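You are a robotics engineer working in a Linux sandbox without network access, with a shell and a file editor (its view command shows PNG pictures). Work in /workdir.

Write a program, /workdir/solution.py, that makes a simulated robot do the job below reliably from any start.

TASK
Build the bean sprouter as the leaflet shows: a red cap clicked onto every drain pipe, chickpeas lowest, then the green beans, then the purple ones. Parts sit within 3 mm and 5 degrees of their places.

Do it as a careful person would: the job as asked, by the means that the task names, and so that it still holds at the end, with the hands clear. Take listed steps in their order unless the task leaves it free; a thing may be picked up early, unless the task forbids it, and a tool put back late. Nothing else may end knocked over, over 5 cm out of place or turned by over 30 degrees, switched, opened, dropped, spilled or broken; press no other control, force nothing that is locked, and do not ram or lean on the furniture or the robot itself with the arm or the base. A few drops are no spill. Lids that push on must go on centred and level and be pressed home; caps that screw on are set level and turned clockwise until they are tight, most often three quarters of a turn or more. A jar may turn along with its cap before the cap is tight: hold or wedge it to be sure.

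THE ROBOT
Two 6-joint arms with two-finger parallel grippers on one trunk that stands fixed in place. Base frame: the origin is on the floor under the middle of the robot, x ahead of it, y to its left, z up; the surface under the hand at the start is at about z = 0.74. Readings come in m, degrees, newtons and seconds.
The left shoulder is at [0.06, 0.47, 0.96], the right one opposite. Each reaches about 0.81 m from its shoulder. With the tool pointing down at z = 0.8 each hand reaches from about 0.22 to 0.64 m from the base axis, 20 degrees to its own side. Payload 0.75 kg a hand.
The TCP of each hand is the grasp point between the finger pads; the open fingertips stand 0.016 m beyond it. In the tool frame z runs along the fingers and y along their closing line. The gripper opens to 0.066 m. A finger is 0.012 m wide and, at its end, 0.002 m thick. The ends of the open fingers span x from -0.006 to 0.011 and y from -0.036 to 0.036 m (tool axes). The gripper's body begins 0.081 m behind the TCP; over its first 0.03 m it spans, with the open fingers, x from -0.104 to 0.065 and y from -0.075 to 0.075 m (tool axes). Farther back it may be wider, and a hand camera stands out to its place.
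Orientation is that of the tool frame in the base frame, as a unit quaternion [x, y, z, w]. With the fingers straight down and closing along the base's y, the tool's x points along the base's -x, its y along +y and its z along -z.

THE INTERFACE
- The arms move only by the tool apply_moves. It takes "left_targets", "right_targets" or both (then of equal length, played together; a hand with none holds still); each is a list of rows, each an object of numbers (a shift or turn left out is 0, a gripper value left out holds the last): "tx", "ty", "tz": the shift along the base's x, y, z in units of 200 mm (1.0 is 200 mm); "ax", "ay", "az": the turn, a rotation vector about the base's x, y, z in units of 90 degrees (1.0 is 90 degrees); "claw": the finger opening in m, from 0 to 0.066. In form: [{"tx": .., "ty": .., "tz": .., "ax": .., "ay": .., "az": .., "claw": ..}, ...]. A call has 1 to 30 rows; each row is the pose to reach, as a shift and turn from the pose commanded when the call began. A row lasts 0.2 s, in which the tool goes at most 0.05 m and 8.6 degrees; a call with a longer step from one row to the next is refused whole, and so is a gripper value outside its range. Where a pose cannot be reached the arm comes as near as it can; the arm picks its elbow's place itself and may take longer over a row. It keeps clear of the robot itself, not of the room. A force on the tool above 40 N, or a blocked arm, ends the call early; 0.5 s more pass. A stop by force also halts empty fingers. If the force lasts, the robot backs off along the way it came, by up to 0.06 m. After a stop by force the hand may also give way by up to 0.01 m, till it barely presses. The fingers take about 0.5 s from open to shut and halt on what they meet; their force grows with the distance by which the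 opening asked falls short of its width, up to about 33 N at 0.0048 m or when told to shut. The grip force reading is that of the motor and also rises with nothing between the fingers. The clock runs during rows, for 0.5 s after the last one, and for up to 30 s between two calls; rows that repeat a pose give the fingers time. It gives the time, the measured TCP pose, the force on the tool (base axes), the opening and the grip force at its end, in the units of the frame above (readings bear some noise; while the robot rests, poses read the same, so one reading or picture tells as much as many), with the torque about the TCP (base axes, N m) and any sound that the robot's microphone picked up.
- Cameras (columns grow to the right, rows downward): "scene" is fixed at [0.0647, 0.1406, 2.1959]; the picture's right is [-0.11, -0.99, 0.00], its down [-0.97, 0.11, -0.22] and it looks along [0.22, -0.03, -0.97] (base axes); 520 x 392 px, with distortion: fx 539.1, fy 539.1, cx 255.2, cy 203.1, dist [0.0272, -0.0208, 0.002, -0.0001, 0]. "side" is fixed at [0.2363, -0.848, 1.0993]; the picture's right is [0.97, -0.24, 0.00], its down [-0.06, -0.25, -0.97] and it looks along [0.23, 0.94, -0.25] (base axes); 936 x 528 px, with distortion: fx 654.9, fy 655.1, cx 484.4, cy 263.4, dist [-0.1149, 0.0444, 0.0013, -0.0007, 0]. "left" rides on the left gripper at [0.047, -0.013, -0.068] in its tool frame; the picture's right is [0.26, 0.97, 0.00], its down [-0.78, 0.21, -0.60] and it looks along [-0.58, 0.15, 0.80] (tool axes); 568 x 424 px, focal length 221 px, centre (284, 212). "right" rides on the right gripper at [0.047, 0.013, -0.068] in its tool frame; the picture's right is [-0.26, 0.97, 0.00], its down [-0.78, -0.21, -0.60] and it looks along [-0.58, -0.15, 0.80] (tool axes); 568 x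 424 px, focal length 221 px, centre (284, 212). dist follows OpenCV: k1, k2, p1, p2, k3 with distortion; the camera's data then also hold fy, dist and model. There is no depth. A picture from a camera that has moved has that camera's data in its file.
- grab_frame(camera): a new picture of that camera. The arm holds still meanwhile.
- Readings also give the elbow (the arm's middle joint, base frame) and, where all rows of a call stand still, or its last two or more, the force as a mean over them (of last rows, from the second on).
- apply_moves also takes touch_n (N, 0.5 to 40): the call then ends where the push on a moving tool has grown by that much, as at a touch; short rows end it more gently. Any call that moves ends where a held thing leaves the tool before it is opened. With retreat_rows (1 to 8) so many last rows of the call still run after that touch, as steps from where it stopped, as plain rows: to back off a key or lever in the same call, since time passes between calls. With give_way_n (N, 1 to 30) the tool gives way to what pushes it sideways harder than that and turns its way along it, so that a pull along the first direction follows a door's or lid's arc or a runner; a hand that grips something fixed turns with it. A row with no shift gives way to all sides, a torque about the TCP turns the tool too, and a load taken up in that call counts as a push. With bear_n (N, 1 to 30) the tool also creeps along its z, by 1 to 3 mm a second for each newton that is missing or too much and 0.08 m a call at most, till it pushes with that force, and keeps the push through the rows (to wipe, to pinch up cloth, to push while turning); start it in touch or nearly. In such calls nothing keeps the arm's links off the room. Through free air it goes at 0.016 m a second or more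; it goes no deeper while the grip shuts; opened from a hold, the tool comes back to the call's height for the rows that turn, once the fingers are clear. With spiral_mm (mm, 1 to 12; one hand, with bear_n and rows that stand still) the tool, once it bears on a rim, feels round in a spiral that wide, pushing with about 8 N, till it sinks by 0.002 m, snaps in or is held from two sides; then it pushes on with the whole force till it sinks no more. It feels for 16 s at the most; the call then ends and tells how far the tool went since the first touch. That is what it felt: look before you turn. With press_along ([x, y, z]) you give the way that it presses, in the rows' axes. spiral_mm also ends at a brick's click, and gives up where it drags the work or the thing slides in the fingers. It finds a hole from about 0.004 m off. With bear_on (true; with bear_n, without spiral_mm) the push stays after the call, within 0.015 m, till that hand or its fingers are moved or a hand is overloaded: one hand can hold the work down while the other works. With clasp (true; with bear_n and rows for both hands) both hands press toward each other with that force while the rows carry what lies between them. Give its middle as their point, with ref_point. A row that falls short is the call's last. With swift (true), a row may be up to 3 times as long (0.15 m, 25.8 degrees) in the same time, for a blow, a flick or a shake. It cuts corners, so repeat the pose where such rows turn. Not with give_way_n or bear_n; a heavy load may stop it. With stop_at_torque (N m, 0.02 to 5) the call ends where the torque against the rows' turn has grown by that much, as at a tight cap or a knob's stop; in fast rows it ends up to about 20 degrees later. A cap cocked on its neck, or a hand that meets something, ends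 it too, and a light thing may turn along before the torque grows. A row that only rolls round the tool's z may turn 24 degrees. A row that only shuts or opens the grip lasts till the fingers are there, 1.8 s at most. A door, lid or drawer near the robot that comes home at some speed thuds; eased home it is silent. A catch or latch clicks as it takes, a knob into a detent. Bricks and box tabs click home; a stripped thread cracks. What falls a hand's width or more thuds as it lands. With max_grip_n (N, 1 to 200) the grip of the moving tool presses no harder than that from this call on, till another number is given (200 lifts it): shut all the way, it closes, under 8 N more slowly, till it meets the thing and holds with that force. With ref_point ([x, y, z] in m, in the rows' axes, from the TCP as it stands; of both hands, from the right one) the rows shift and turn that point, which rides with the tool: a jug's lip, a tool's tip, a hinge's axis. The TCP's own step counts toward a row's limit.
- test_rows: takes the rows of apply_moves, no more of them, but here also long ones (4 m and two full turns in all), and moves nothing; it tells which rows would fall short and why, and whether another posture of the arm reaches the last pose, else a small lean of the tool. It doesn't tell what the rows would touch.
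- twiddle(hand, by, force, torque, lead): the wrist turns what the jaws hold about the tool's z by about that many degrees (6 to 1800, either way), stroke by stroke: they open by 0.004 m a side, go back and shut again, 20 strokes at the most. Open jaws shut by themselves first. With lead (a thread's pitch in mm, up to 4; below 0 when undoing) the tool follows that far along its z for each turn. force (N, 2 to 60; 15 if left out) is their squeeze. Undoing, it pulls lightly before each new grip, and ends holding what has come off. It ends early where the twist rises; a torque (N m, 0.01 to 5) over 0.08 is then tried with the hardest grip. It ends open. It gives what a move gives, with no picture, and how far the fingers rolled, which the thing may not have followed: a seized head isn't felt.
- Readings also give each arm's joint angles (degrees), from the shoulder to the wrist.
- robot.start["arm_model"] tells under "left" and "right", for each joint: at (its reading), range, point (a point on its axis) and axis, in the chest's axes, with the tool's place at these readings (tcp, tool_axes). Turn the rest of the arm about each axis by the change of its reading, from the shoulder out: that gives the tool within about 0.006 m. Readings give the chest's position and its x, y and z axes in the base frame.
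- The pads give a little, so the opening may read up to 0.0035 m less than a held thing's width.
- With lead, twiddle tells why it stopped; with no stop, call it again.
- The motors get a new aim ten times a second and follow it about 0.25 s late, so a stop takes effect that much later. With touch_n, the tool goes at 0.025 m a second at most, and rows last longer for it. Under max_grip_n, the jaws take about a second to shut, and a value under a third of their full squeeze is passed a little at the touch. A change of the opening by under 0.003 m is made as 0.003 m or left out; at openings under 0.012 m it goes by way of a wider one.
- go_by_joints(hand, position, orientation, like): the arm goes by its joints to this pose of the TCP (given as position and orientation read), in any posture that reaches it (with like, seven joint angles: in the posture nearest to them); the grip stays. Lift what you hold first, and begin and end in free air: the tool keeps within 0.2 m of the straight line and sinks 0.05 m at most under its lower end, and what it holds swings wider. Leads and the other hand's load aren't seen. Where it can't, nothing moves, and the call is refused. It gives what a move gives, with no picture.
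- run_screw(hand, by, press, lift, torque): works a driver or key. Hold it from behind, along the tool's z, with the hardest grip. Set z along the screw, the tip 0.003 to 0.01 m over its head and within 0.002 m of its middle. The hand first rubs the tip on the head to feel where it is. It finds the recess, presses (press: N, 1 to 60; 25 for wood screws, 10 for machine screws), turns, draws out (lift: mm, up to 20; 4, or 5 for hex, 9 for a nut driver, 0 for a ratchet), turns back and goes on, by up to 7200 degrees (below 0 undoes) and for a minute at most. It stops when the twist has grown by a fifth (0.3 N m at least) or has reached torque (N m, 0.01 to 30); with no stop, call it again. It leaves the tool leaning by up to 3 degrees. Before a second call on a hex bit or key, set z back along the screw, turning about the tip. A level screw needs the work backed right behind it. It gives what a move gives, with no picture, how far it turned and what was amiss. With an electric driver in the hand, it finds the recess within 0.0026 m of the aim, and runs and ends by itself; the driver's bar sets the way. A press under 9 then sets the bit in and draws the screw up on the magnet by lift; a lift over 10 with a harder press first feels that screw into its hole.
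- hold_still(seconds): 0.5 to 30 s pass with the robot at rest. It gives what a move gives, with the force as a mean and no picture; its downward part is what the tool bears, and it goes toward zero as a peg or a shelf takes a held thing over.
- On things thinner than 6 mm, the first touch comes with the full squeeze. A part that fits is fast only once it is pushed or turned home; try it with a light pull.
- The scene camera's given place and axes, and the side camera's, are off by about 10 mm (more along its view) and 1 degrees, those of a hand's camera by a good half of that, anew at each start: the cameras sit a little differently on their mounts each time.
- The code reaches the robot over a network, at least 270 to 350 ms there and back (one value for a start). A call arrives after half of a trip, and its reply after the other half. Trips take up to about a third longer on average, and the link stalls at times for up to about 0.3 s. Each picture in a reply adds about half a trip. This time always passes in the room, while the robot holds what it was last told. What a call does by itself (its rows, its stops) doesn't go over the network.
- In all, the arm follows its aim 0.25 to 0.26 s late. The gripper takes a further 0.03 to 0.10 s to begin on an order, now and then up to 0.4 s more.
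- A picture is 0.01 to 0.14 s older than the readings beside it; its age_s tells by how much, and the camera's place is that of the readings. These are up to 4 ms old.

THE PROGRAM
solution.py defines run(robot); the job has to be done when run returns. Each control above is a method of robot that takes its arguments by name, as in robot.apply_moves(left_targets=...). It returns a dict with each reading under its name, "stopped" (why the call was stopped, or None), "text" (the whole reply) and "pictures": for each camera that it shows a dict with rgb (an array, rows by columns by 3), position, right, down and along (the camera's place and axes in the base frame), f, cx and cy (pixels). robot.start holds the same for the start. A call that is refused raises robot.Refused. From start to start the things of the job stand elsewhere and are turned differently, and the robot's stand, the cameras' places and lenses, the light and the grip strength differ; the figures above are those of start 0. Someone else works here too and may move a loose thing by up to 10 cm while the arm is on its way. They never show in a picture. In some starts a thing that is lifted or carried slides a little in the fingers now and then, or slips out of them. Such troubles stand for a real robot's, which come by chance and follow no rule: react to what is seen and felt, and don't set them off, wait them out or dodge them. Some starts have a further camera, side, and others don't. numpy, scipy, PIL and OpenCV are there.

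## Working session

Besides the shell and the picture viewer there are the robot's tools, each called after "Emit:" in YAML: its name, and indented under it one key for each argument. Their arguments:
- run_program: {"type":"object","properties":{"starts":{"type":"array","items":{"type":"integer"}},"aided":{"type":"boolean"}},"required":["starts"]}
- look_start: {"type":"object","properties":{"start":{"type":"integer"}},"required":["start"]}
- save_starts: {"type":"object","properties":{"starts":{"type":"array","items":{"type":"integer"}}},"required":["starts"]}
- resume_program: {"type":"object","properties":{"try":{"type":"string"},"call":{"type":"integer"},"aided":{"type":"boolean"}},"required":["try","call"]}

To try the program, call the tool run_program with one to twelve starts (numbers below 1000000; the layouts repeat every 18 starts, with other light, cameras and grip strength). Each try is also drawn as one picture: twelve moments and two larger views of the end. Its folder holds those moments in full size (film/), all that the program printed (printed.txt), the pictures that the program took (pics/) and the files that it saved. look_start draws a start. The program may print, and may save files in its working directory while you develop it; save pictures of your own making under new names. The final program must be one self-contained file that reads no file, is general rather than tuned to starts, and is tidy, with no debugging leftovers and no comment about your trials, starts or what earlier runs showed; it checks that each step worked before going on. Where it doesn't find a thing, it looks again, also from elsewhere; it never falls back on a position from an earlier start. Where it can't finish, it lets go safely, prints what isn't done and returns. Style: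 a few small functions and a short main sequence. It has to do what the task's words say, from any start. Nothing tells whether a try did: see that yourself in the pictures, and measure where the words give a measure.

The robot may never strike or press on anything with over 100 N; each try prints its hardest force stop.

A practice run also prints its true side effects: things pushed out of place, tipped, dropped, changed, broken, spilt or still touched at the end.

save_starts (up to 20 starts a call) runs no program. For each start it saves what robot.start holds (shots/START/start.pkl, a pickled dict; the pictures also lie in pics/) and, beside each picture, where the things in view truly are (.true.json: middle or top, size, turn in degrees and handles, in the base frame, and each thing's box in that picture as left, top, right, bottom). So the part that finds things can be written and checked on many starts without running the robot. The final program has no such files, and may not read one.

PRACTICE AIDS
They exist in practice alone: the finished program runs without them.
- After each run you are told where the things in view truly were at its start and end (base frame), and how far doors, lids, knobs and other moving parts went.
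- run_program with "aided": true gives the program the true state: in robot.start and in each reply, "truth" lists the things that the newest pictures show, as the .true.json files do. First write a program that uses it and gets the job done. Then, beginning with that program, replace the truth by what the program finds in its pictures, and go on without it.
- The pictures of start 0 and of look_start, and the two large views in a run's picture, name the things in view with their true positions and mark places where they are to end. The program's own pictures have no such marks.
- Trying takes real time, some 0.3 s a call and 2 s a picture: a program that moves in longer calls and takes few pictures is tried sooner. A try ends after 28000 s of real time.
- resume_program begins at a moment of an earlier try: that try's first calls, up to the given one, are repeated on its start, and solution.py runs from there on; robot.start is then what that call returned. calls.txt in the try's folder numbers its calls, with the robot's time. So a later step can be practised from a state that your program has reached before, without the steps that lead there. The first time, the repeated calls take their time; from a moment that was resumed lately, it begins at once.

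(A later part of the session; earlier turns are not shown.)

Emit:
run_program:
  starts: [112,113,114,115,116,117,124,126,127,128]
  aided: true

```text
start 112: the program ran to its end; ended at 1321 s after 509 calls; force stops 0; side effects: none; picture: runs/029_start112/film.png
truly, at the start (base frame, m): sprouter base middle [0.571, 0.056, 0.762], turned -172.0 degrees; sprouter tier middle [0.589, 0.477, 0.77], turned 139.0 degrees; chickpea sieve middle [0.551, -0.127, 0.766], turned 18.0 degrees; sprouter tier middle [0.557, 0.238, 0.774], turned -90.0 degrees; mung bean sieve middle [0.586, -0.276, 0.766], turned -64.0 degrees; sprouter tier middle [0.412, 0.382, 0.774], turned -90.0 degrees; adzuki bean sieve middle [0.395, -0.081, 0.766], turned -163.0 degrees; water tank middle [0.401, 0.252, 0.774], turned 88.0 degrees; sprouter lid middle [0.412, -0.252, 0.77], turned -90.0 degrees; siphon cap middle [0.543, 0.366, 0.761], turned -12.0 degrees; siphon cap middle [0.31, 0.309, 0.761], turned 28.0 degrees; siphon cap middle [0.332, -0.336, 0.749], turned -6.0 degrees; siphon cap middle [0.476, -0.34, 0.749], turned -105.0 degrees; light bamboo board middle [0.457, 0.31, 0.75], turned -90.0 degrees; dark bamboo board middle [0.457, -0.18, 0.75], turned -90.0 degrees
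truly, at the end (base frame, m): sprouter base middle [0.33, 0.046, 0.762], turned -173.0 degrees; sprouter tier middle [0.329, 0.045, 0.877], turned 56.0 degrees; chickpea sieve middle [0.33, 0.046, 0.797], turned 41.0 degrees; sprouter tier middle [0.33, 0.045, 0.801], turned -122.0 degrees; mung bean sieve middle [0.33, 0.046, 0.835], turned -11.0 degrees; sprouter tier middle [0.33, 0.045, 0.839], turned -99.0 degrees; adzuki bean sieve middle [0.329, 0.044, 0.873], turned 150.0 degrees; water tank middle [0.329, 0.045, 0.915], turned 72.0 degrees; sprouter lid middle [0.33, 0.046, 0.949], turned -16.0 degrees; siphon cap middle [0.33, 0.045, 0.833], turned 31.0 degrees; siphon cap middle [0.33, 0.045, 0.795], turned 58.0 degrees; siphon cap middle [0.329, 0.045, 0.871], turned -82.0 degrees; siphon cap middle [0.329, 0.045, 0.909], turned -108.0 degrees
calls 509 pics 132 real 3116

start 113: the program ran to its end; ended at 1471 s after 546 calls; force stops 0; side effects: none; picture: runs/029_start113/film.png
truly, at the start (base frame, m): sprouter base middle [0.529, -0.141, 0.762], turned -90.0 degrees; sprouter tier middle [0.536, 0.249, 0.773], turned -107.0 degrees; chickpea sieve middle [0.523, -0.278, 0.766], turned -176.0 degrees; sprouter tier middle [0.54, 0.025, 0.774], turned -91.0 degrees; mung bean sieve middle [0.611, -0.471, 0.766], turned 114.0 degrees; sprouter tier middle [0.397, 0.171, 0.774], turned -91.0 degrees; adzuki bean sieve middle [0.412, -0.308, 0.766], turned -90.0 degrees; water tank middle [0.395, 0.027, 0.774], turned -91.0 degrees; sprouter lid middle [0.412, -0.452, 0.77], turned -90.0 degrees; siphon cap middle [0.391, 0.272, 0.749], turned 61.0 degrees; siphon cap middle [0.306, 0.257, 0.749], turned 74.0 degrees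; siphon cap middle [0.547, -0.36, 0.761], turned -12.0 degrees; siphon cap middle [0.298, -0.354, 0.761], turned -177.0 degrees; light bamboo board middle [0.441, 0.099, 0.75], turned -91.0 degrees; dark bamboo board middle [0.457, -0.38, 0.75], turned -90.0 degrees
truly, at the end (base frame, m): sprouter base middle [0.315, -0.117, 0.762], turned -88.0 degrees; sprouter tier middle [0.315, -0.117, 0.877], turned -140.0 degrees; chickpea sieve middle [0.315, -0.118, 0.797], turned -152.0 degrees; sprouter tier middle [0.316, -0.117, 0.839], turned -129.0 degrees; mung bean sieve middle [0.316, -0.118, 0.835], turned 164.0 degrees; sprouter tier middle [0.315, -0.118, 0.801], turned -70.0 degrees; adzuki bean sieve middle [0.315, -0.116, 0.873], turned -73.0 degrees; water tank middle [0.316, -0.117, 0.915], turned -114.0 degrees; sprouter lid middle [0.316, -0.117, 0.949], turned -42.0 degrees; siphon cap middle [0.316, -0.117, 0.909], turned 5.0 degrees; siphon cap middle [0.315, -0.117, 0.871], turned 55.0 degrees; siphon cap middle [0.316, -0.117, 0.833], turned 157.0 degrees; siphon cap middle [0.315, -0.118, 0.795], turned 170.0 degrees
Trouble with the cap: the cap has moved.
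calls 546 pics 134 real 3344

start 114: the program ran to its end; ended at 1447 s after 541 calls; force stops 0; side effects: none; picture: runs/029_start114/film.png
truly, at the start (base frame, m): sprouter base middle [0.524, -0.034, 0.762], turned 17.0 degrees; sprouter tier middle [0.637, 0.335, 0.772], turned -118.0 degrees; chickpea sieve middle [0.552, -0.223, 0.766], turned -19.0 degrees; sprouter tier middle [0.557, 0.138, 0.774], turned -90.0 degrees; mung bean sieve middle [0.588, -0.362, 0.766], turned 147.0 degrees; sprouter tier middle [0.412, 0.282, 0.774], turned -90.0 degrees; adzuki bean sieve middle [0.428, -0.2, 0.766], turned -90.0 degrees; water tank middle [0.412, 0.138, 0.774], turned -90.0 degrees; sprouter lid middle [0.434, -0.39, 0.77], turned 98.0 degrees; siphon cap middle [0.302, 0.344, 0.761], turned 143.0 degrees; siphon cap middle [0.31, 0.184, 0.761], turned -19.0 degrees; siphon cap middle [0.355, -0.196, 0.761], turned -41.0 degrees; siphon cap middle [0.322, -0.41, 0.761], turned -20.0 degrees; dark bamboo board middle [0.473, -0.272, 0.75], turned -90.0 degrees; light bamboo board middle [0.457, 0.21, 0.75], turned -90.0 degrees
truly, at the end (base frame, m): sprouter base middle [0.344, -0.008, 0.762], turned 15.0 degrees; sprouter tier middle [0.343, -0.009, 0.877], turned -141.0 degrees; chickpea sieve middle [0.343, -0.008, 0.797], turned 9.0 degrees; sprouter tier middle [0.344, -0.007, 0.801], turned -93.0 degrees; mung bean sieve middle [0.344, -0.007, 0.835], turned -157.0 degrees; sprouter tier middle [0.343, -0.008, 0.839], turned -45.0 degrees; adzuki bean sieve middle [0.342, -0.01, 0.873], turned -66.0 degrees; water tank middle [0.343, -0.009, 0.915], turned -107.0 degrees; sprouter lid middle [0.342, -0.01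, 0.949], turned -104.0 degrees; siphon cap middle [0.343, -0.009, 0.871], turned -83.0 degrees; siphon cap middle [0.343, -0.008, 0.833], turned 147.0 degrees; siphon cap middle [0.344, -0.007, 0.795], turned -122.0 degrees; siphon cap middle [0.343, -0.009, 0.909], turned -171.0 degrees
calls 541 pics 134 real 3628

start 115: the program ran to its end; ended at 1618 s after 594 calls; force stops 0; side effects: none; picture: runs/029_start115/film.png
truly, at the start (base frame, m): sprouter base middle [0.474, 0.069, 0.762], turned -98.0 degrees; sprouter tier middle [0.565, 0.474, 0.771], turned 5.0 degrees; chickpea sieve middle [0.541, -0.145, 0.766], turned -93.0 degrees; sprouter tier middle [0.557, 0.238, 0.774], turned -90.0 degrees; mung bean sieve middle [0.543, -0.256, 0.766], turned -90.0 degrees; sprouter tier middle [0.424, 0.472, 0.771], turned -8.0 degrees; adzuki bean sieve middle [0.369, -0.126, 0.766], turned -90.0 degrees; water tank middle [0.396, 0.215, 0.774], turned 89.0 degrees; sprouter lid middle [0.398, -0.256, 0.77], turned -90.0 degrees; siphon cap middle [0.382, 0.308, 0.761], turned 49.0 degrees; siphon cap middle [0.413, 0.354, 0.761], turned 85.0 degrees; siphon cap middle [0.294, -0.22, 0.761], turned 98.0 degrees; siphon cap middle [0.299, -0.302, 0.761], turned -47.0 degrees; dark bamboo board middle [0.443, -0.184, 0.75], turned -90.0 degrees; light bamboo board middle [0.457, 0.31, 0.75], turned -90.0 degrees
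truly, at the end (base frame, m): sprouter base middle [0.328, 0.038, 0.762], turned -97.0 degrees; sprouter tier middle [0.327, 0.038, 0.877], turned -61.0 degrees; chickpea sieve middle [0.329, 0.038, 0.797], turned -40.0 degrees; sprouter tier middle [0.329, 0.038, 0.801], turned -104.0 degrees; mung bean sieve middle [0.328, 0.039, 0.835], turned -45.0 degrees; sprouter tier middle [0.328, 0.038, 0.839], turned -126.0 degrees; adzuki bean sieve middle [0.326, 0.038, 0.873], turned -71.0 degrees; water tank middle [0.327, 0.038, 0.915], turned 93.0 degrees; sprouter lid middle [0.327, 0.038, 0.949], turned -122.0 degrees; siphon cap middle [0.328, 0.038, 0.833], turned -30.0 degrees; siphon cap middle [0.327, 0.038, 0.871], turned 26.0 degrees; siphon cap middle [0.329, 0.038, 0.795], turned 19.0 degrees; siphon cap middle [0.327, 0.038, 0.909], turned 4.0 degrees
Trouble with the chickpea sieve: the stack is not to be found.
Trouble with the chickpea sieve: the stack is not to be found.
calls 594 pics 159 real 3700

start 116: the program ran to its end; ended at 1484 s after 559 calls; force stops 0; side effects: none; picture: runs/029_start116/film.png
truly, at the start (base frame, m): sprouter base middle [0.485, 0.063, 0.762], turned 78.0 degrees; sprouter tier middle [0.607, 0.382, 0.774], turned -90.0 degrees; chickpea sieve middle [0.607, -0.108, 0.766], turned -90.0 degrees; sprouter tier middle [0.607, 0.238, 0.774], turned -90.0 degrees; mung bean sieve middle [0.658, -0.295, 0.766], turned -47.0 degrees; sprouter tier middle [0.439, 0.446, 0.774], turned -144.0 degrees; adzuki bean sieve middle [0.462, -0.108, 0.766], turned -90.0 degrees; water tank middle [0.456, 0.278, 0.774], turned 104.0 degrees; sprouter lid middle [0.476, -0.255, 0.77], turned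 -137.0 degrees; siphon cap middle [0.581, 0.471, 0.749], turned -2.0 degrees; siphon cap middle [0.362, 0.23, 0.764], turned -90.0 degrees; siphon cap middle [0.349, -0.128, 0.761], turned -124.0 degrees; siphon cap middle [0.342, -0.277, 0.761], turned 118.0 degrees; dark bamboo board middle [0.507, -0.18, 0.75], turned -90.0 degrees; light bamboo board middle [0.507, 0.31, 0.75], turned -90.0 degrees
truly, at the end (base frame, m): sprouter base middle [0.381, 0.038, 0.762], turned 75.0 degrees; sprouter tier middle [0.382, 0.038, 0.839], turned -120.0 degrees; chickpea sieve middle [0.381, 0.038, 0.797], turned -63.0 degrees; sprouter tier middle [0.381, 0.039, 0.801], turned -103.0 degrees; mung bean sieve middle [0.382, 0.039, 0.835], turned 5.0 degrees; sprouter tier middle [0.382, 0.038, 0.877], turned -140.0 degrees; adzuki bean sieve middle [0.383, 0.038, 0.873], turned -62.0 degrees; water tank middle [0.382, 0.038, 0.915], turned 52.0 degrees; sprouter lid middle [0.382, 0.039, 0.949], turned -163.0 degrees; siphon cap middle [0.382, 0.038, 0.909], turned 62.0 degrees; siphon cap middle [0.382, 0.038, 0.833], turned -28.0 degrees; siphon cap middle [0.381, 0.039, 0.795], turned -83.0 degrees; siphon cap middle [0.382, 0.038, 0.871], turned 77.0 degrees
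Trouble with the cap: the cap has moved.
calls 559 pics 139 real 3472

start 117: the program ran to its end; ended at 1439 s after 553 calls; force stops 0; side effects: none; picture: runs/029_start117/film.png
truly, at the start (base frame, m): sprouter base middle [0.544, -0.023, 0.762], turned 93.0 degrees; sprouter tier middle [0.531, 0.281, 0.774], turned -90.0 degrees; chickpea sieve middle [0.549, -0.25, 0.766], turned 128.0 degrees; sprouter tier middle [0.531, 0.137, 0.774], turned -90.0 degrees; mung bean sieve middle [0.549, -0.406, 0.766], turned 178.0 degrees; sprouter tier middle [0.372, 0.339, 0.774], turned 19.0 degrees; adzuki bean sieve middle [0.403, -0.221, 0.766], turned -85.0 degrees; water tank middle [0.386, 0.137, 0.774], turned -90.0 degrees; sprouter lid middle [0.415, -0.365, 0.77], turned -85.0 degrees; siphon cap middle [0.296, 0.23, 0.761], turned -105.0 degrees; siphon cap middle [0.45, 0.229, 0.761], turned 83.0 degrees; siphon cap middle [0.301, -0.289, 0.761], turned -38.0 degrees; siphon cap middle [0.291, -0.196, 0.761], turned -137.0 degrees; light bamboo board middle [0.431, 0.209, 0.75], turned -90.0 degrees; dark bamboo board middle [0.454, -0.289, 0.75], turned -85.0 degrees
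truly, at the end (base frame, m): sprouter base middle [0.315, -0.011, 0.762], turned 88.0 degrees; sprouter tier middle [0.315, -0.013, 0.839], turned -111.0 degrees; chickpea sieve middle [0.315, -0.012, 0.797], turned 170.0 degrees; sprouter tier middle [0.315, -0.012, 0.801], turned -108.0 degrees; mung bean sieve middle [0.315, -0.013, 0.835], turned -134.0 degrees; sprouter tier middle [0.314, -0.013, 0.877], turned 6.0 degrees; adzuki bean sieve middle [0.315, -0.013, 0.873], turned -60.0 degrees; water tank middle [0.315, -0.013, 0.915], turned -110.0 degrees; sprouter lid middle [0.316, -0.013, 0.949], turned 53.0 degrees; siphon cap middle [0.315, -0.013, 0.833], turned 107.0 degrees; siphon cap middle [0.314, -0.013, 0.871], turned -16.0 degrees; siphon cap middle [0.315, -0.013, 0.909], turned -99.0 degrees; siphon cap middle [0.315, -0.012, 0.795], turned -63.0 degrees
Trouble with the cap: the fingers do not get down to the cap.
Trouble with the chickpea sieve: the chickpea sieve is not in the hand.
calls 553 pics 139 real 3318

start 124: the program ran to its end; ended at 1341 s after 507 calls; force stops 0; side effects: none; picture: runs/029_start124/film.png
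truly, at the start (base frame, m): sprouter base middle [0.533, 0.066, 0.762], turned -90.0 degrees; sprouter tier middle [0.578, 0.467, 0.774], turned -146.0 degrees; chickpea sieve middle [0.519, -0.139, 0.766], turned 176.0 degrees; sprouter tier middle [0.554, 0.248, 0.774], turned -85.0 degrees; mung bean sieve middle [0.571, -0.287, 0.766], turned -155.0 degrees; sprouter tier middle [0.382, 0.431, 0.774], turned 171.0 degrees; adzuki bean sieve middle [0.395, -0.099, 0.766], turned -88.0 degrees; water tank middle [0.409, 0.235, 0.774], turned -85.0 degrees; sprouter lid middle [0.399, -0.243, 0.77], turned -88.0 degrees; siphon cap middle [0.285, 0.44, 0.761], turned 66.0 degrees; siphon cap middle [0.343, 0.331, 0.761], turned 52.0 degrees; siphon cap middle [0.287, -0.127, 0.761], turned -2.0 degrees; siphon cap middle [0.287, -0.276, 0.761], turned -27.0 degrees; dark bamboo board middle [0.442, -0.17, 0.75], turned -88.0 degrees; light bamboo board middle [0.448, 0.311, 0.75], turned -85.0 degrees
truly, at the end (base frame, m): sprouter base middle [0.323, 0.052, 0.762], turned -90.0 degrees; sprouter tier middle [0.323, 0.051, 0.877], turned 174.0 degrees; chickpea sieve middle [0.324, 0.053, 0.797], turned -152.0 degrees; sprouter tier middle [0.324, 0.051, 0.801], turned -92.0 degrees; mung bean sieve middle [0.325, 0.053, 0.835], turned -53.0 degrees; sprouter tier middle [0.324, 0.051, 0.839], turned 173.0 degrees; adzuki bean sieve middle [0.323, 0.052, 0.873], turned -127.0 degrees; water tank middle [0.323, 0.051, 0.915], turned -98.0 degrees; sprouter lid middle [0.323, 0.051, 0.949], turned -133.0 degrees; siphon cap middle [0.323, 0.051, 0.909], turned 16.0 degrees; siphon cap middle [0.324, 0.051, 0.833], turned 42.0 degrees; siphon cap middle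 [0.324, 0.051, 0.795], turned 49.0 degrees; siphon cap middle [0.323, 0.051, 0.871], turned -108.0 degrees
calls 507 pics 129 real 3297

start 126: the program ran to its end; ended at 1351 s after 494 calls; force stops 0; side effects: none; picture: runs/029_start126/film.png
truly, at the start (base frame, m): sprouter base middle [0.481, 0.063, 0.762], turned -106.0 degrees; sprouter tier middle [0.608, 0.437, 0.774], turned -146.0 degrees; chickpea sieve middle [0.557, -0.108, 0.766], turned -90.0 degrees; sprouter tier middle [0.543, 0.249, 0.774], turned -99.0 degrees; mung bean sieve middle [0.599, -0.272, 0.766], turned -13.0 degrees; sprouter tier middle [0.422, 0.414, 0.774], turned -99.0 degrees; adzuki bean sieve middle [0.412, -0.108, 0.766], turned -90.0 degrees; water tank middle [0.399, 0.272, 0.774], turned -99.0 degrees; sprouter lid middle [0.431, -0.287, 0.77], turned -4.0 degrees; siphon cap middle [0.311, 0.32, 0.761], turned -179.0 degrees; siphon cap middle [0.299, 0.262, 0.761], turned -117.0 degrees; siphon cap middle [0.337, -0.159, 0.761], turned -139.0 degrees; siphon cap middle [0.258, -0.159, 0.749], turned 179.0 degrees; light bamboo board middle [0.455, 0.336, 0.75], turned -99.0 degrees; dark bamboo board middle [0.457, -0.18, 0.75], turned -90.0 degrees; sprouter leaflet middle [0.774, 0.079, 0.873], turned -90.0 degrees
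truly, at the end (base frame, m): sprouter base middle [0.327, 0.037, 0.762], turned -113.0 degrees; sprouter tier middle [0.326, 0.036, 0.877], turned 169.0 degrees; chickpea sieve middle [0.326, 0.036, 0.797], turned -86.0 degrees; sprouter tier middle [0.326, 0.036, 0.801], turned -115.0 degrees; mung bean sieve middle [0.326, 0.036, 0.835], turned 24.0 degrees; sprouter tier middle [0.327, 0.036, 0.839], turned -107.0 degrees; adzuki bean sieve middle [0.326, 0.037, 0.873], turned -92.0 degrees; water tank middle [0.326, 0.035, 0.915], turned -101.0 degrees; sprouter lid middle [0.326, 0.035, 0.949], turned 62.0 degrees; siphon cap middle [0.326, 0.035, 0.909], turned 151.0 degrees; siphon cap middle [0.327, 0.036, 0.833], turned 36.0 degrees; siphon cap middle [0.326, 0.036, 0.795], turned 170.0 degrees; siphon cap middle [0.326, 0.036, 0.871], turned -16.0 degrees
calls 494 pics 129 real 3149

start 127: the program ran to its end; ended at 1610 s after 588 calls; force stops 0; side effects: none; picture: runs/029_start127/film.png
truly, at the start (base frame, m): sprouter base middle [0.511, 0.06, 0.762], turned -89.0 degrees; sprouter tier middle [0.567, 0.473, 0.771], turned -85.0 degrees; chickpea sieve middle [0.545, -0.103, 0.766], turned -89.0 degrees; sprouter tier middle [0.557, 0.238, 0.774], turned -90.0 degrees; mung bean sieve middle [0.559, -0.277, 0.766], turned -100.0 degrees; sprouter tier middle [0.412, 0.382, 0.774], turned -90.0 degrees; adzuki bean sieve middle [0.43, -0.073, 0.766], turned -81.0 degrees; water tank middle [0.409, 0.217, 0.774], turned -107.0 degrees; sprouter lid middle [0.41, -0.211, 0.77], turned -166.0 degrees; siphon cap middle [0.297, 0.374, 0.761], turned 6.0 degrees; siphon cap middle [0.293, 0.303, 0.761], turned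 35.0 degrees; siphon cap middle [0.283, -0.206, 0.761], turned -163.0 degrees; siphon cap middle [0.325, -0.352, 0.749], turned -140.0 degrees; light bamboo board middle [0.457, 0.31, 0.75], turned -90.0 degrees; dark bamboo board middle [0.445, -0.176, 0.75], turned -89.0 degrees
truly, at the end (base frame, m): sprouter base middle [0.331, 0.049, 0.762], turned -86.0 degrees; sprouter tier middle [0.331, 0.048, 0.877], turned -154.0 degrees; chickpea sieve middle [0.329, 0.049, 0.797], turned -83.0 degrees; sprouter tier middle [0.331, 0.049, 0.839], turned -110.0 degrees; mung bean sieve middle [0.331, 0.049, 0.835], turned -54.0 degrees; sprouter tier middle [0.33, 0.05, 0.801], turned -52.0 degrees; adzuki bean sieve middle [0.331, 0.048, 0.873], turned -96.0 degrees; water tank middle [0.33, 0.047, 0.915], turned -140.0 degrees; sprouter lid middle [0.33, 0.046, 0.949], turned -72.0 degrees; siphon cap middle [0.33, 0.05, 0.795], turned 136.0 degrees; siphon cap middle [0.331, 0.049, 0.833], turned 68.0 degrees; siphon cap middle [0.33, 0.047, 0.909], turned 76.0 degrees; siphon cap middle [0.331, 0.048, 0.871], turned -48.0 degrees
Trouble with the cap: the stack is not to be found.
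Trouble with the cap: no way to take the cap.
Trouble with the chickpea sieve: the stack is not to be found.
Trouble with the cap: no way to take the cap.
calls 588 pics 163 real 3421

start 128: the program ran to its end; ended at 771 s after 318 calls; force stops 0; side effects: none; picture: runs/029_start128/film.png
truly, at the start (base frame, m): sprouter base middle [0.55, 0.061, 0.762], turned 10.0 degrees; sprouter tier middle [0.601, 0.455, 0.773], turned 36.0 degrees; chickpea sieve middle [0.542, -0.11, 0.766], turned -86.0 degrees; sprouter tier middle [0.554, 0.232, 0.774], turned -92.0 degrees; mung bean sieve middle [0.582, -0.258, 0.766], turned 31.0 degrees; sprouter tier middle [0.367, 0.446, 0.774], turned -13.0 degrees; adzuki bean sieve middle [0.382, -0.097, 0.766], turned 15.0 degrees; water tank middle [0.409, 0.237, 0.774], turned -92.0 degrees; sprouter lid middle [0.406, -0.263, 0.77], turned -86.0 degrees; siphon cap middle [0.301, 0.249, 0.761], turned 39.0 degrees; siphon cap middle [0.31, 0.321, 0.761], turned 102.0 degrees; siphon cap middle [0.303, -0.224, 0.761], turned -180.0 degrees; siphon cap middle [0.264, -0.314, 0.749], turned -178.0 degrees; dark bamboo board middle [0.446, -0.188, 0.75], turned -86.0 degrees; light bamboo board middle [0.456, 0.307, 0.75], turned -92.0 degrees
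truly, at the end (base frame, m): sprouter base middle [0.324, 0.032, 0.762], turned 11.0 degrees; sprouter tier middle [0.601, 0.455, 0.773], turned 36.0 degrees; chickpea sieve middle [0.542, -0.11, 0.766], turned -86.0 degrees; sprouter tier middle [0.325, 0.031, 0.801], turned -120.0 degrees; mung bean sieve middle [0.582, -0.258, 0.766], turned 31.0 degrees; sprouter tier middle [0.367, 0.446, 0.774], turned -13.0 degrees; adzuki bean sieve middle [0.363, -0.15, 0.766], turned 14.0 degrees; water tank middle [0.409, 0.237, 0.774], turned -92.0 degrees; sprouter lid middle [0.406, -0.263, 0.77], turned -86.0 degrees; siphon cap middle [0.325, 0.031, 0.795], turned 61.0 degrees; siphon cap middle [0.311, 0.325, 0.761], turned 72.0 degrees; siphon cap middle [0.303, -0.22, 0.761], turned 91.0 degrees; siphon cap middle [0.264, -0.314, 0.749], turned -178.0 degrees
Trouble with the chickpea sieve: the chickpea sieve has moved.
Trouble with the chickpea sieve: the chickpea sieve has moved.
Trouble with the chickpea sieve: the chickpea sieve has moved.
Trouble with the chickpea sieve: the chickpea sieve has moved.
Trouble with the chickpea sieve: the chickpea sieve has moved.
Trouble with the chickpea sieve: the chickpea sieve has moved.
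Stopped, as the chickpea sieve could not be put in. Not done: chickpea sieve, tier, cap, green sieve, tier, cap, purple sieve, tank, cap, lid.
calls 318 pics 114 real 1393
```

```bash
cd /workdir && cat tr.sh tq.sh pv.py && cat hook.py && ls runs/029_start128 && wc -l runs/029_start128/trace.txt
```

```text
#!/bin/bash
# tr.sh run_start from to
awk -F'|' -v a=${2:-0} -v b=${3:-99999} '$1+0>=a && $1+0<=b' runs/$1/trace.txt | grep -v -e ' sight ' -e 'adjust cpu' | sed -E 's/ cpu [0-9.]+//; s/ +/ /g; s/\[ /[/g; s/ \]/]/g; s/-0\. /0 /g; s/([0-9])\. /\1 /g; s/([0-9])\.\]/\1]/g; s/^([0-9]+)\|[0-9]+/\1/; s/array//g' | cut -c1-${4:-170}
#!/bin/bash
./tr.sh $1 $2 $3 200 | grep -e 'line' -e 'TRUE' -e 'down' -e PRINT -e DONE -e press -e False -e '!!' | sed -E 's/the commanded pose.*//; s/ moved \[[^]]*\]//; s/\[[0-9]+ -?[0-9]+ [0-9]+\]//; s/((down|press [0-9]+) \[[^]]*\]) \[[^]]*\]/\1/; s/tilt [0-9]+ TRUE rel/T/; s/refit (.)[a-z]+/\1/; s/ +/ /g; s/ True//; s/lean /l/; s/tilt /t/g' | cut -c1-110
"""pv.py run n1 n2 ... : montage of logged pictures with fits"""
exec(open('dev.py').read())
ims=[]; D=None; sc=float(sys.argv[1]); cols=int(sys.argv[2])
for a in sys.argv[3:]:
    if '_' in a: D=load('runs/'+a); E={e['n']:e for e in D['log']}; continue
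    e=E[int(a)]; v=eview(e); parts=[Part(**e['fit'])] if e.get('fit') else []
    if e.get('held'): parts.append(Part(**e['held']).moved(e['tool']))
    im=draw(v,parts if '-' not in a else []); cv2.putText(im,a+' '+e['tag'],(5,15),0,.5,(0,255,255),1); ims.append(cv2.resize(im,(568,424)))
mont(ims,'v/m.png',cols,sc)
# dev only
import pickle, time, traceback, copy, sys
np.set_printoptions(linewidth=200,suppress=True,precision=1)
NAMES={'sprouter base':'base','sprouter tier':'tier','water tank':'tank','chickpea sieve':'chickpea sieve','mung bean sieve':'green sieve','adzuki bean sieve':'purple sieve','sprouter lid':'lid','siphon cap':'cap'}
CAP=[900]; LOG=[]; CALLS=[]; MOVES=[]; TRUTH=[None]; EXTRA={}; SNAP={}; TRACE=[]; SPY=[None]; T0=time.time()
def say(*a):
    s=SPY[0]; line='%d|%.0f '%((s.n,s.t) if s else (0,0))+' '.join('%.2f'%x if isinstance(x,(float,np.floating)) else str(x) for x in a); TRACE.append(line)
    if s: open('trace.txt','a').write(line+'\n')
def tpart(t):
    k=NAMES[t['name']]; c=np.array(t['centre']); tilt=t.get('tilt',0)
    if k=='cap' or tilt>3 or 'foot_top_z' not in t:
        a=(spin(Z,t.get('yaw',0)*DEG)@spin(Y,tilt*DEG))[:3,2] if k=='cap' else Z.copy()
        return Part(k,c-a*SHAPES[k].height*MM/2,a,tilt)
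    return Part(k,c-Z*SHAPES[k].height*MM/2,Z.copy(),tilt)
def true(p):
    c=[tpart(t) for t in TRUTH[0] or [] if NAMES.get(t['name'])==p.kind]
    c=min(c,key=lambda q:norm(q.middle-p.middle),default=None)
    return c if c and norm(c.middle-p.middle)<.12 else None
def vs(p):
    t=true(p); return '%s %s lean %.1f q %.2f'%(p.kind,(p.middle/MM).round(),p.lean/DEG,p.quality)+(' err %s tilt %d'%((p.middle-t.middle)/MM,t.quality) if t else '')
class Spy:
    def __init__(s,robot): s.robot=robot; s.start=robot.start; s.Refused=robot.Refused; s.n=0; s.t=0; s.tag=''; TRUTH[0]=robot.start.get('truth'); SPY[0]=s
    def __getattr__(s,name):
        def call(**kw):
            if s.n>CAP[0]: raise KeyError('call cap')
            s.n+=1; r=getattr(s.robot,name)(**kw); s.t=r.get('t',s.t)
            if name=='grab_frame':
                p=dict(r['pictures'][kw['camera']]); p.pop('rgb')
                LOG.append(dict(n=s.n,cam=kw['camera'],pic=p,truth=r.get('truth'),tag='/'.join(f.name for f in traceback.extract_stack()[-8:] if f.name in('sight','locate','pick','hover','sight_stack','line_up','scene_view','overviews'))))
                TRUTH[0]=r.get('truth')
            else:
                odd=[l for l in r['text'].splitlines() if not l.startswith(('t:','left_','right_','chest','left joints','right joints','stops so far')) and 'joints allow' not in l]
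                if r.get('stopped') or odd: say('  !!',name,r.get('stopped'),[l for l in odd if l!=r.get('stopped')])
                CALLS.append(dict(n=s.n,name=name,kw=kw,r={k:v for k,v in r.items() if k not in('pictures','text','truth')},stack=[f.name for f in traceback.extract_stack()[-16:] if f.name!='g']))
            return r
        return call
def wrap(name,after,before=None,owner=None):
    f=getattr(owner,name) if owner else globals()[name]
    def g(*a,**k):
        t=time.process_time(); b=before(*a,**k) if before else None; r=f(*a,**k); after(r,b,time.process_time()-t,*a,**k); return r
    setattr(owner,name,g) if owner else globals().__setitem__(name,g)
def bare(p): return dict(p.__dict__) if p else None
def tilt(pose): return 'tilt %.0f'%(angle(pose[:3,2],-Z)/DEG)
def off(arm,pose): return '%s %s'%((origin(arm.pose)-origin(pose))/MM,rotvec(arm.pose@inv(pose))/DEG)
def rel(bench,p):
    a,b=true(p),bench.stack and true(bench.bowl)
    return 'TRUE rel %s tilt %d'%((a.middle-b.middle-Z*(a.shape.height-b.shape.height)*MM/2)/MM,a.quality) if a and b else ''
wrap('follow',lambda r,b,t,s,path,learn=True:MOVES.append(dict(n=s.robot.n,side=s.side,q0=b[0],path=path,lag=b[1],q=s.joints.copy(),learn=learn,held=s.held and s.held.kind,force=s.reply[s.side+'_force'])),lambda s,*a,**k:(s.joints.copy(),s.lag.copy()),Arm)
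wrap('look',lambda v,b,t,s:LOG[-1].update(joints=v.joints,pose=v.pose,held=bare(s.held),tool=s.pose),None,Arm)
wrap('settle',lambda r,b,t,s,goal,w:say('   settle',s.robot.n-b,off(s,goal)),lambda s,*a:s.robot.n,Arm)
wrap('press',lambda r,b,t,s,goal,f:say('   press',s.robot.n-b,off(s,goal),s.snapped,s.width/MM),lambda s,*a:s.robot.n,Arm)
wrap('grip',lambda r,b,t,s,o:say('   grip',o/MM,s.width/MM),None,Arm)
wrap('sight',lambda r,b,t,arm,bench,m,att,w:say(' sight',arm.side,att,r and vs(r.moved(arm.camera(arm.joints))),r and (r.moved(arm.camera(arm.joints)).middle-m.middle)/MM,'cpu',t))
def cal(places,b,t,bench,scene,spotted,p0,S):
    EXTRA['cal']=dict(spotted=spotted,places=places,S={a.side:s for a,s in S.items()})
    if sum(map(len,S.values()))%12==0: say(' adjust cpu',t,[(a.flaws/FLAWS,np.sqrt((sighting_misfit(a,a.flaws,places,S[a])**2).mean(0))) for a in bench.arms if S[a]],bench.scene_flaws/SCENE_FLAWS)
wrap('adjust',cal)
def refitted(r,b,t,arm,bench,p,w,lean): LOG[-1].update(guess=b,fit=bare(p),ok=r,within=w,levels=bench.levels(p.middle),below=bare(bench.stack and bench.bowl)); say('  refit',arm.side,r,vs(p),'moved',(p.foot-b['foot'])/MM,rel(bench,p) if bench.stack and norm((p.foot-bench.bowl.foot)[:2])<.05 else '','cpu',t)
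wrap('refit',refitted,lambda arm,bench,p,w,lean:bare(p))
wrap('measure_held',lambda f,b,t,arm,v,d:say('  held',vs(f),'shift',(f.middle-b.middle)@arm.pose[:3,:3]/MM,(f.axis-b.axis)@arm.pose[:3,:3]/DEG,'w',arm.width/MM),lambda arm,v,d:arm.held.moved(arm.pose))
wrap('plan_grasp',lambda r,b,t,bench,p,*a:p in bench.loose and a[2:]!=(0,) and say('  plan',p.kind,r[0],r[1] and r[1].side,r[1] and tilt(r[2])))
wrap('move_stack',lambda r,b,t,bench,bowl:say('  stack moved',(bench.bowl.foot-b)/MM),lambda bench,bowl:bench.bowl.foot)
def truesway(bench):
    a,b=true(bench.bowl),true(bench.stack[0]); return (a.foot-b.foot)[:2]/MM if a and b else None
wrap('note_sway',lambda r,b,t,bench:say('  sway',bench.sway[:2]/MM,'true',truesway(bench)))
LAST=[None]
wrap('fit_round',lambda r,b,t,*a:LAST.__setitem__(0,r))
def lined(r,b,t,arm,bench):
    held=arm.held.moved(LOG[-1]['tool']); f=LAST[0]
    if f.kind!=bench.bowl.kind or abs(f.foot[2]-bench.bowl.foot[2])>.02: f=bench.bowl
    LOG[-1].update(fit=bare(f),guess=b); say('  line',tilt(arm.pose),r,vs(f),'moved',(f.top-Part(**b).top)/MM,rel(bench,held),'est',(held.foot-f.foot)/MM)
wrap('line_up',lined,lambda arm,bench:bare(bench.bowl))
wrap('slide',lambda r,b,t,s,goal,step=.012,learn=True:learn or say('   down',off(s,goal),s.snapped),None,Arm)
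wrap('release',lambda r,b,t,arm,bench,*a:say('  release',b),lambda arm,bench,*a:(arm.held.moved(arm.pose).foot/MM,bench.stack and (arm.held.moved(arm.pose).foot-bench.bowl.foot)/MM,'F',arm.reply[arm.side+'_force']))
def snap(bench,tag):
    SNAP[bench.robot.n]=pickle.dumps(dict(tag=tag,sway=(bench.anchor,bench.sway),boards=bench.boards,scene_flaws=bench.scene_flaws,stack=[bare(p) for p in bench.stack],loose=[bare(p) for p in bench.loose],
        arms=[{k:(bare(v) if k=='held' else [(w.free,w.focal,w.centre) for w in v] if k=='views' else v) for k,v in a.__dict__.items() if k not in('robot','reply')} for a in bench.arms])); dump(bench.robot)
def restore(robot,folder,n):
    D=pickle.loads(pickle.load(open('/workdir/runs/'+folder+'/log.pkl','rb'))['snap'][n]); b=Bench.__new__(Bench); b.robot=robot; robot.n=n; b.arms=[]; b.snags,b.visited=[],False; b.anchor,b.sway=D.get("sway",np.zeros((2,3)))
    b.boards,b.scene_flaws,b.stack,b.loose=D['boards'],D['scene_flaws'],[Part(**p) for p in D['stack']],[Part(**p) for p in D['loose']]
    for d in D['arms']:
        a=Arm.__new__(Arm); a.__dict__.update(d); a.robot=robot; a.held=a.held and Part(**a.held); a.reply=robot.start; vs_=[]
        for free,focal,centre in d['views']: v=View.__new__(View); v.free,v.focal,v.centre=free,focal,centre; vs_.append(v)
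        a.views=vs_; b.arms.append(a)
    return b
wrap('add',lambda r,b,t,bench,k:say('DONE',k,'real %.0f'%(time.time()-T0)),lambda bench,k:(say('STEP',k),snap(bench,k)))
wrap('mount',lambda *a:0,lambda arm,bench:snap(bench,'mount'))
wrap('nestle',lambda r,b,t,s,goal,w,n=5:say('   down',n,off(s,goal),'F',s.reply[s.side+'_force']),None,Arm)
def dump(spy): pickle.dump(dict(log=LOG,calls=CALLS,moves=MOVES,start={k:v for k,v in spy.start.items() if k!='pictures'},extra=EXTRA,snap=SNAP),open('log.pkl','wb'))
_print=print
def print(*a): _print(*a); say('PRINT',*a)
def devrun(f):
    def run(robot):
        spy=Spy(robot)
        try: f(spy)
        except Exception: print(traceback.format_exc()[-500:])
        dump(spy); print('calls',spy.n,'pics',len(LOG),'real %.0f'%(time.time()-T0))
    return run
run=devrun(run)
calls.txt
film
film.png
log.pkl
pics
printed.txt
solution.py
trace.txt
203 runs/029_start128/trace.txt
```

```bash
cd /workdir && cat src/g_look.py src/h_hand.py
```

```text
# ---------------------------------------------------------------- looking and calibrating

FLAWS = np.r_[[3 * DEG] * 6, [6 * MM] * 3, [0.6 * DEG] * 3, [10 * MM] * 3]
SCENE_FLAWS = np.r_[[12 * MM] * 3, [1 * DEG] * 3]
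ATTITUDES = ((0, 0), (0, 25), (-80, 0), (80, 0), (40, 30), (-40, 30),
             (130, 15), (-130, 15), (0, -20), (0, 0), (60, 15), (-60, 15))


def displacement(flaws):
    return shift(flaws[:3]) @ turn(flaws[3:])


def scene_view(bench):
    """A picture from the scene camera with both arms out of it."""
    for arm in bench.arms:
        put_away(arm, bench)
    picture = bench.robot.grab_frame(camera="scene")["pictures"]["scene"]
    return View(picture, camera_pose(picture) @ displacement(bench.scene_flaws)).balanced()


def sighting_misfit(arm, flaws, places, sightings):
    """How far the marks' places and upright axes are from where the arm saw them, in their usual errors."""
    marks, joints, ends = (np.array(column) for column in zip(*sightings))
    cameras = arm.camera(joints, flaws)
    middles, axes = np.einsum("nij,nkj->kni", cameras[:, :3, :3], ends)
    off = np.c_[(middles + origin(cameras) - places[marks]) / (0.6 * MM), axes[:, :2] / (0.5 * DEG)]
    return off * 0.16 / norm(ends[:, :1])


def adjust(bench, scene, spotted, places, sightings):
    """Fits the flaws of both arms and of the scene camera to the sightings; gives the marks' places."""
    usual = np.r_[FLAWS, FLAWS, SCENE_FLAWS, [50 * MM, 50 * MM, 1.5 * MM] * len(places)]

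    def unpack(values):
        left, right, camera, moves = np.split(values * usual, [15, 30, 36])
        return (left, right), camera, spotted + moves.reshape(-1, 3)

    def misfit(values):
        flaws, camera, places = unpack(values)
        offs = [scene.pixels(carry(inv(scene.pose @ displacement(camera)), places)) - scene.project(spotted)]
        offs += [sighting_misfit(arm, own, places, sightings[arm])
                 for arm, own in zip(bench.arms, flaws) if sightings[arm]]
        offs = [off / (1 + (off ** 2).mean(1, keepdims=True) / 4) ** 0.3 for off in offs]
        return np.concatenate([off.ravel() for off in offs] + [values])

    start = np.concatenate([arm.flaws for arm in bench.arms] + [bench.scene_flaws, (places - spotted).ravel()])
    flaws, bench.scene_flaws, places = unpack(least_squares(misfit, start / usual, ftol=1e-4).x)
    bench.arms[0].flaws, bench.arms[1].flaws = flaws
    return places


def sight(arm, bench, mark, attitude, within):
    """Fits a mark from a pose near the given yaw and tilt; gives the fit in the camera's frame, or None."""
    ahead = mark.foot - arm.shoulder
    wanted = spin(Z, np.arctan2(ahead[1], ahead[0]) + attitude[0] * DEG) @ downward(attitude[1])
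    travel(arm, bench, viewpoint(arm, bench, mark, LOOKS, 1.5 * norm(rotvec(LOOKS @ inv(wanted))), 0.17))
    view = arm.look()
    fit = find_round(view, mark, within, 6 * DEG)
    return fit.moved(inv(view.pose)) if fit.quality > GOOD else None


def calibrate(bench, scene):
    """Looks at the opaque round parts from many sides to learn where the hands truly are."""
    marks = [part for part in bench.loose if part.shape.tints]
    places = spotted = np.array([mark.middle for mark in marks])
    sightings = {arm: [] for arm in bench.arms}
    for arm, seen in sightings.items():
        near = np.argsort([arm.reach(mark.foot) - 0.2 * (mark.kind == "base") for mark in marks])[:3]
        for index, attitude in zip(np.resize(near, 30), ATTITUDES * 2):
            mark = marks[index].moved(shift(places[index] - spotted[index]))
            with suppress(Failed):
                fit = len(seen) < len(ATTITUDES) and sight(arm, bench, mark, attitude, 0.02 + 0.06 / (1 + len(seen)))
                if fit:
                    seen.append((index, arm.joints, [fit.middle, fit.axis]))
                    places = adjust(bench, scene, spotted, places, sightings)
        if len(seen) < 6:
            raise Failed(f"the {arm.side} camera does not make out the parts")
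        arm.doubt = 0.012


def refit(arm, bench, part, within, lean):
    """Fits the part in a new picture from where the hand is; tells whether it is there."""
    view = arm.look()
    if part.kind == "cap":
        fit = find_cap(view, part.middle, within + 10 * MM, bench.levels(part.middle))
    elif within > 0.01:
        fit = find_round(view, part, within, lean)
    else:
        fit = fit_round(view, part, (within, 2 * MM + 25 * MM * lean, lean))
    if fit is None or fit.quality < GOOD:
        return False
    part.foot, part.axis, part.quality = fit.foot, fit.axis, fit.quality
    return True


def locate(bench, part, within, arm=None, lean=7 * DEG):
    """Looks at the part with a hand's camera, if need be from several sides; tells whether it is there."""
    arm = arm or bench.nearest(part)
    arm.claw, costs = arm.claw if arm.held else OPEN, 0.3 * angle(LOOKS[:, :3, 2], -Z)
    for distance in (0.13, 0.16) if part.kind == "cap" else (0.16, 0.2):
        travel(arm, bench, viewpoint(arm, bench, part, LOOKS, costs, distance))
        if refit(arm, bench, part, within, lean):
            return True
        costs = costs + (norm(rotvec(LOOKS @ inv(arm.pose))) < 60 * DEG)
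    return False


# ---------------------------------------------------------------- picking and placing

@dataclass
class Grip:
    """Where a part is pinched (r, z), how far from the fingertips, and how thick it is there, in mm."""
    r: float
    z: float
    pad: float
    width: float
    play: float


WALL, HUB = Grip(54.5, 32, 12, 3, 24), Grip(0, 23, 6, 30, 14)
KNOB, SIDES = Grip(0, 29, 8, 26, 16), Grip(0, 16, 7, 18, 12)
GRIPS = {**dict.fromkeys(BOWLS, WALL), **dict.fromkeys(SIEVES, HUB), "lid": KNOB, "cap": SIDES}
SNUG = 0.55
TILTS = 0, 10, -10, 20, -20, 28, -28, 35, -35, 42, -42, 47


def hold(tilt, pad):
    """The tool's pose for pinching a point some way from the fingertips."""
    return downward(tilt) @ shift((pad * MM - TIP) * Z)


def grasps(part):
    """Sets of tool poses that hold the part in one way each, with that way's cost."""
    grip, lying = GRIPS[part.kind], 30 * DEG < part.lean < 150 * DEG
    if part.kind == "cap" and part.lean > 30 * DEG:
        middle, pad = (13, 4.5) if lying else (10, 6)
        frames = part.frame @ shift(middle * MM * Z) @ spin(Y, -part.lean) @ ring(4 if lying else 24)
        sets = frames[:, None] if lying else [frames]
    else:
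        frames, pad = part.frame @ ring(36) @ shift(np.array([0, grip.r, grip.z]) * MM), grip.pad
        sets = [frames @ side for side in ring(2 if grip.r else 1)]
    yield from ((frames @ hold(tilt, pad), (tilt / 35) ** 2) for tilt in TILTS for frames in sets)
    for askew in (0, 22, 45, 68) if part.kind == "cap" and lying else ():
        for off in flat_grid((-4, -4), (5, 5), 4).reshape(-1, 3):
            aside, cost = spin(Z, askew * DEG) @ shift(off * MM), 1 + 1.3 * (askew > 0) + norm(off) / 8
            yield from ((frames @ aside @ hold(tilt, pad), cost) for frames in sets for tilt in (0, 20, -20))


def opening(held, share=1.0):
    """How far the fingers open for a part, given in the tool's frame; a cap may be pinched any way round."""
    grip, across = GRIPS[held.kind], abs(held.axis[1]) * (held.kind == "cap")
    return (grip.width * np.sqrt(1.001 - across ** 2) + held.shape.height * across + share * grip.play) * MM


def plan_landing(arm, bench, held, berths, costs, skip=None, limit=WORST):
    """The least cost and the tool's pose for setting a held part into one of the berths."""
    points, room = hand_points(opening(held, SNUG))
    return choose(arm, bench, berths @ inv(held.frame), costs, (points, room / 2), skip, limit=limit)


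def plan_grasp(bench, part, berths, costs, limit=WORST):
    """The cost, arm and tool's pose for taking a part so that it can go into one of the berths."""
    best = WORST, None, None
    for arm in sorted(bench.arms, key=lambda arm: arm.reach(part.foot)):
        for poses, cost in grasps(part) if arm.reach(part.foot) < 0.85 else ():
            if cost < limit:
                held = part.moved(inv(poses[0]))
                cost, pose = choose(arm, bench, poses, cost, hand_points(opening(held)), part, limit=limit)
            if cost < limit:
                cost += plan_landing(arm, bench, held, berths, costs, part, limit - cost)[0]
            if cost < limit:
                limit, best = cost, (cost, arm, pose)
    return best


def gripping(arm):
    return arm.held is not None and 0.2 * GRIPS[arm.held.kind].width < arm.width / MM < GRIPS[arm.held.kind].width + 9


def fit_held(view, guess, spread):
    if guess.kind == "cap":
        return fit_cap(view, cap_edge(view, guess.middle), guess, np.r_[[spread] * 3, [spread / 0.02] * 2])[0]
    return fit_round(view, guess, (spread, spread, spread / 0.06))


def measure_held(arm, view, doubt):
    """Finds how the part sits in the fingers, where it may have slid; gives it as it stands in the room."""
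    guess = arm.held.moved(arm.pose)
    fit, slid = fit_held(view, guess, doubt), fit_held(view, guess, 3 * doubt)
    if fit.quality < FAIR or slid.quality > fit.quality + (0.25 if guess.kind == "cap" else 0.03):
        fit = slid
    if fit.quality < FAIR or not gripping(arm):
        raise Failed(f"the {guess.kind} is not in the hand")
    arm.held = fit.moved(inv(arm.pose))
    return fit


def pinch(arm, bench, part, pose):
    """Checks from above that the part is still there and takes hold of it with the tool at the pose."""
    arm.claw, planned = OPEN, replace(part)
    travel(arm, bench, shift(LIFT * Z) @ pose)
    if not refit(arm, bench, part, 3 * MM, 3 * DEG) or angle(part.axis, planned.axis) > 20 * DEG:
        raise Failed(f"the {part.kind} has moved")
    arm.claw, pose = opening(planned.moved(inv(pose))), planned.onto(part) @ pose
    arm.slide(shift(0.02 * Z) @ pose)
    arm.settle(shift(0.02 * Z) @ pose, 2.5 * MM)
    arm.slide(pose, 6 * MM)
    if origin(arm.pose)[2] > origin(pose)[2] + 5 * MM:
        bench.snags.extend(carry(pose, TIP * Z + np.outer([0.5, -0.5], Y) * arm.claw))
        raise Failed(f"the fingers do not get down to the {part.kind}")
    arm.settle(shift(-1.5 * MM * Z) @ pose, 1.5 * MM)
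    arm.grip(0.0)
    arm.held, arm.source = part.moved(inv(arm.pose)), part.frame
    bench.loose.remove(part)


def pick(arm, bench, part, pose):
    pinch(arm, bench, part, pose)
    arm.slide(shift(LIFT * Z) @ arm.pose)
    measure_held(arm, arm.look(), 3 * MM)


def hover(arm, bench, berths, costs, height):
    """Brings the held part to a height over one of the berths; gives that berth and the tool's pose for it."""
    pose = plan_landing(arm, bench, arm.held, berths, costs)[1]
    if pose is None:
        raise Failed(f"no room to set the {arm.held.kind} down")
    travel(arm, bench, shift(LIFT * Z) @ pose)
    arm.slide(shift(height * Z) @ pose)
    return arm.held.moved(pose), pose


def aligned(arm, pose, berth):
    """The tool's pose near the given one that puts the part, as it is now held, into the berth."""
    return arm.held.moved(pose).onto(berth) @ pose


def release(arm, bench, share=1.0):
    """Opens the fingers and draws them up; gives the part where it should now be."""
    part, wide, arm.held = arm.held.moved(arm.pose), opening(arm.held, share), None
    bench.loose.append(part)
    arm.grip(wide)
    arm.slide(shift(LIFT * Z) @ arm.pose)
    return part


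def drag(bench, part, site):
    """Slides a part that is too heavy to lift at arm's length over the table to a site."""
    way, plans = shift(np.outer([0.3, 0.65, 1], site - part.foot)), []
    for arm in bench.arms:
        for poses, cost in grasps(part):
            hand = hand_points(opening(part.moved(inv(poses[0]))))
            cost += np.max([strain(arm, move @ poses) + bench.crowding(move @ poses, hand, part) for move in way], 0)
            plans.append((*choose(arm, bench, poses, cost, hand, part), arm))
    _, pose, arm = min(plans, key=lambda plan: plan[0])
    if pose is None:
        raise Failed(f"no way to take the {part.kind}")
    pinch(arm, bench, part, pose)
    goal = part.onto(Part(part.kind, site, Z)) @ arm.pose
    arm.slide(shift((part.foot[2] - site[2] + 4 * MM) * Z) @ goal, learn=False)
    arm.slide(goal, learn=False)
    return arm, release(arm, bench)
```

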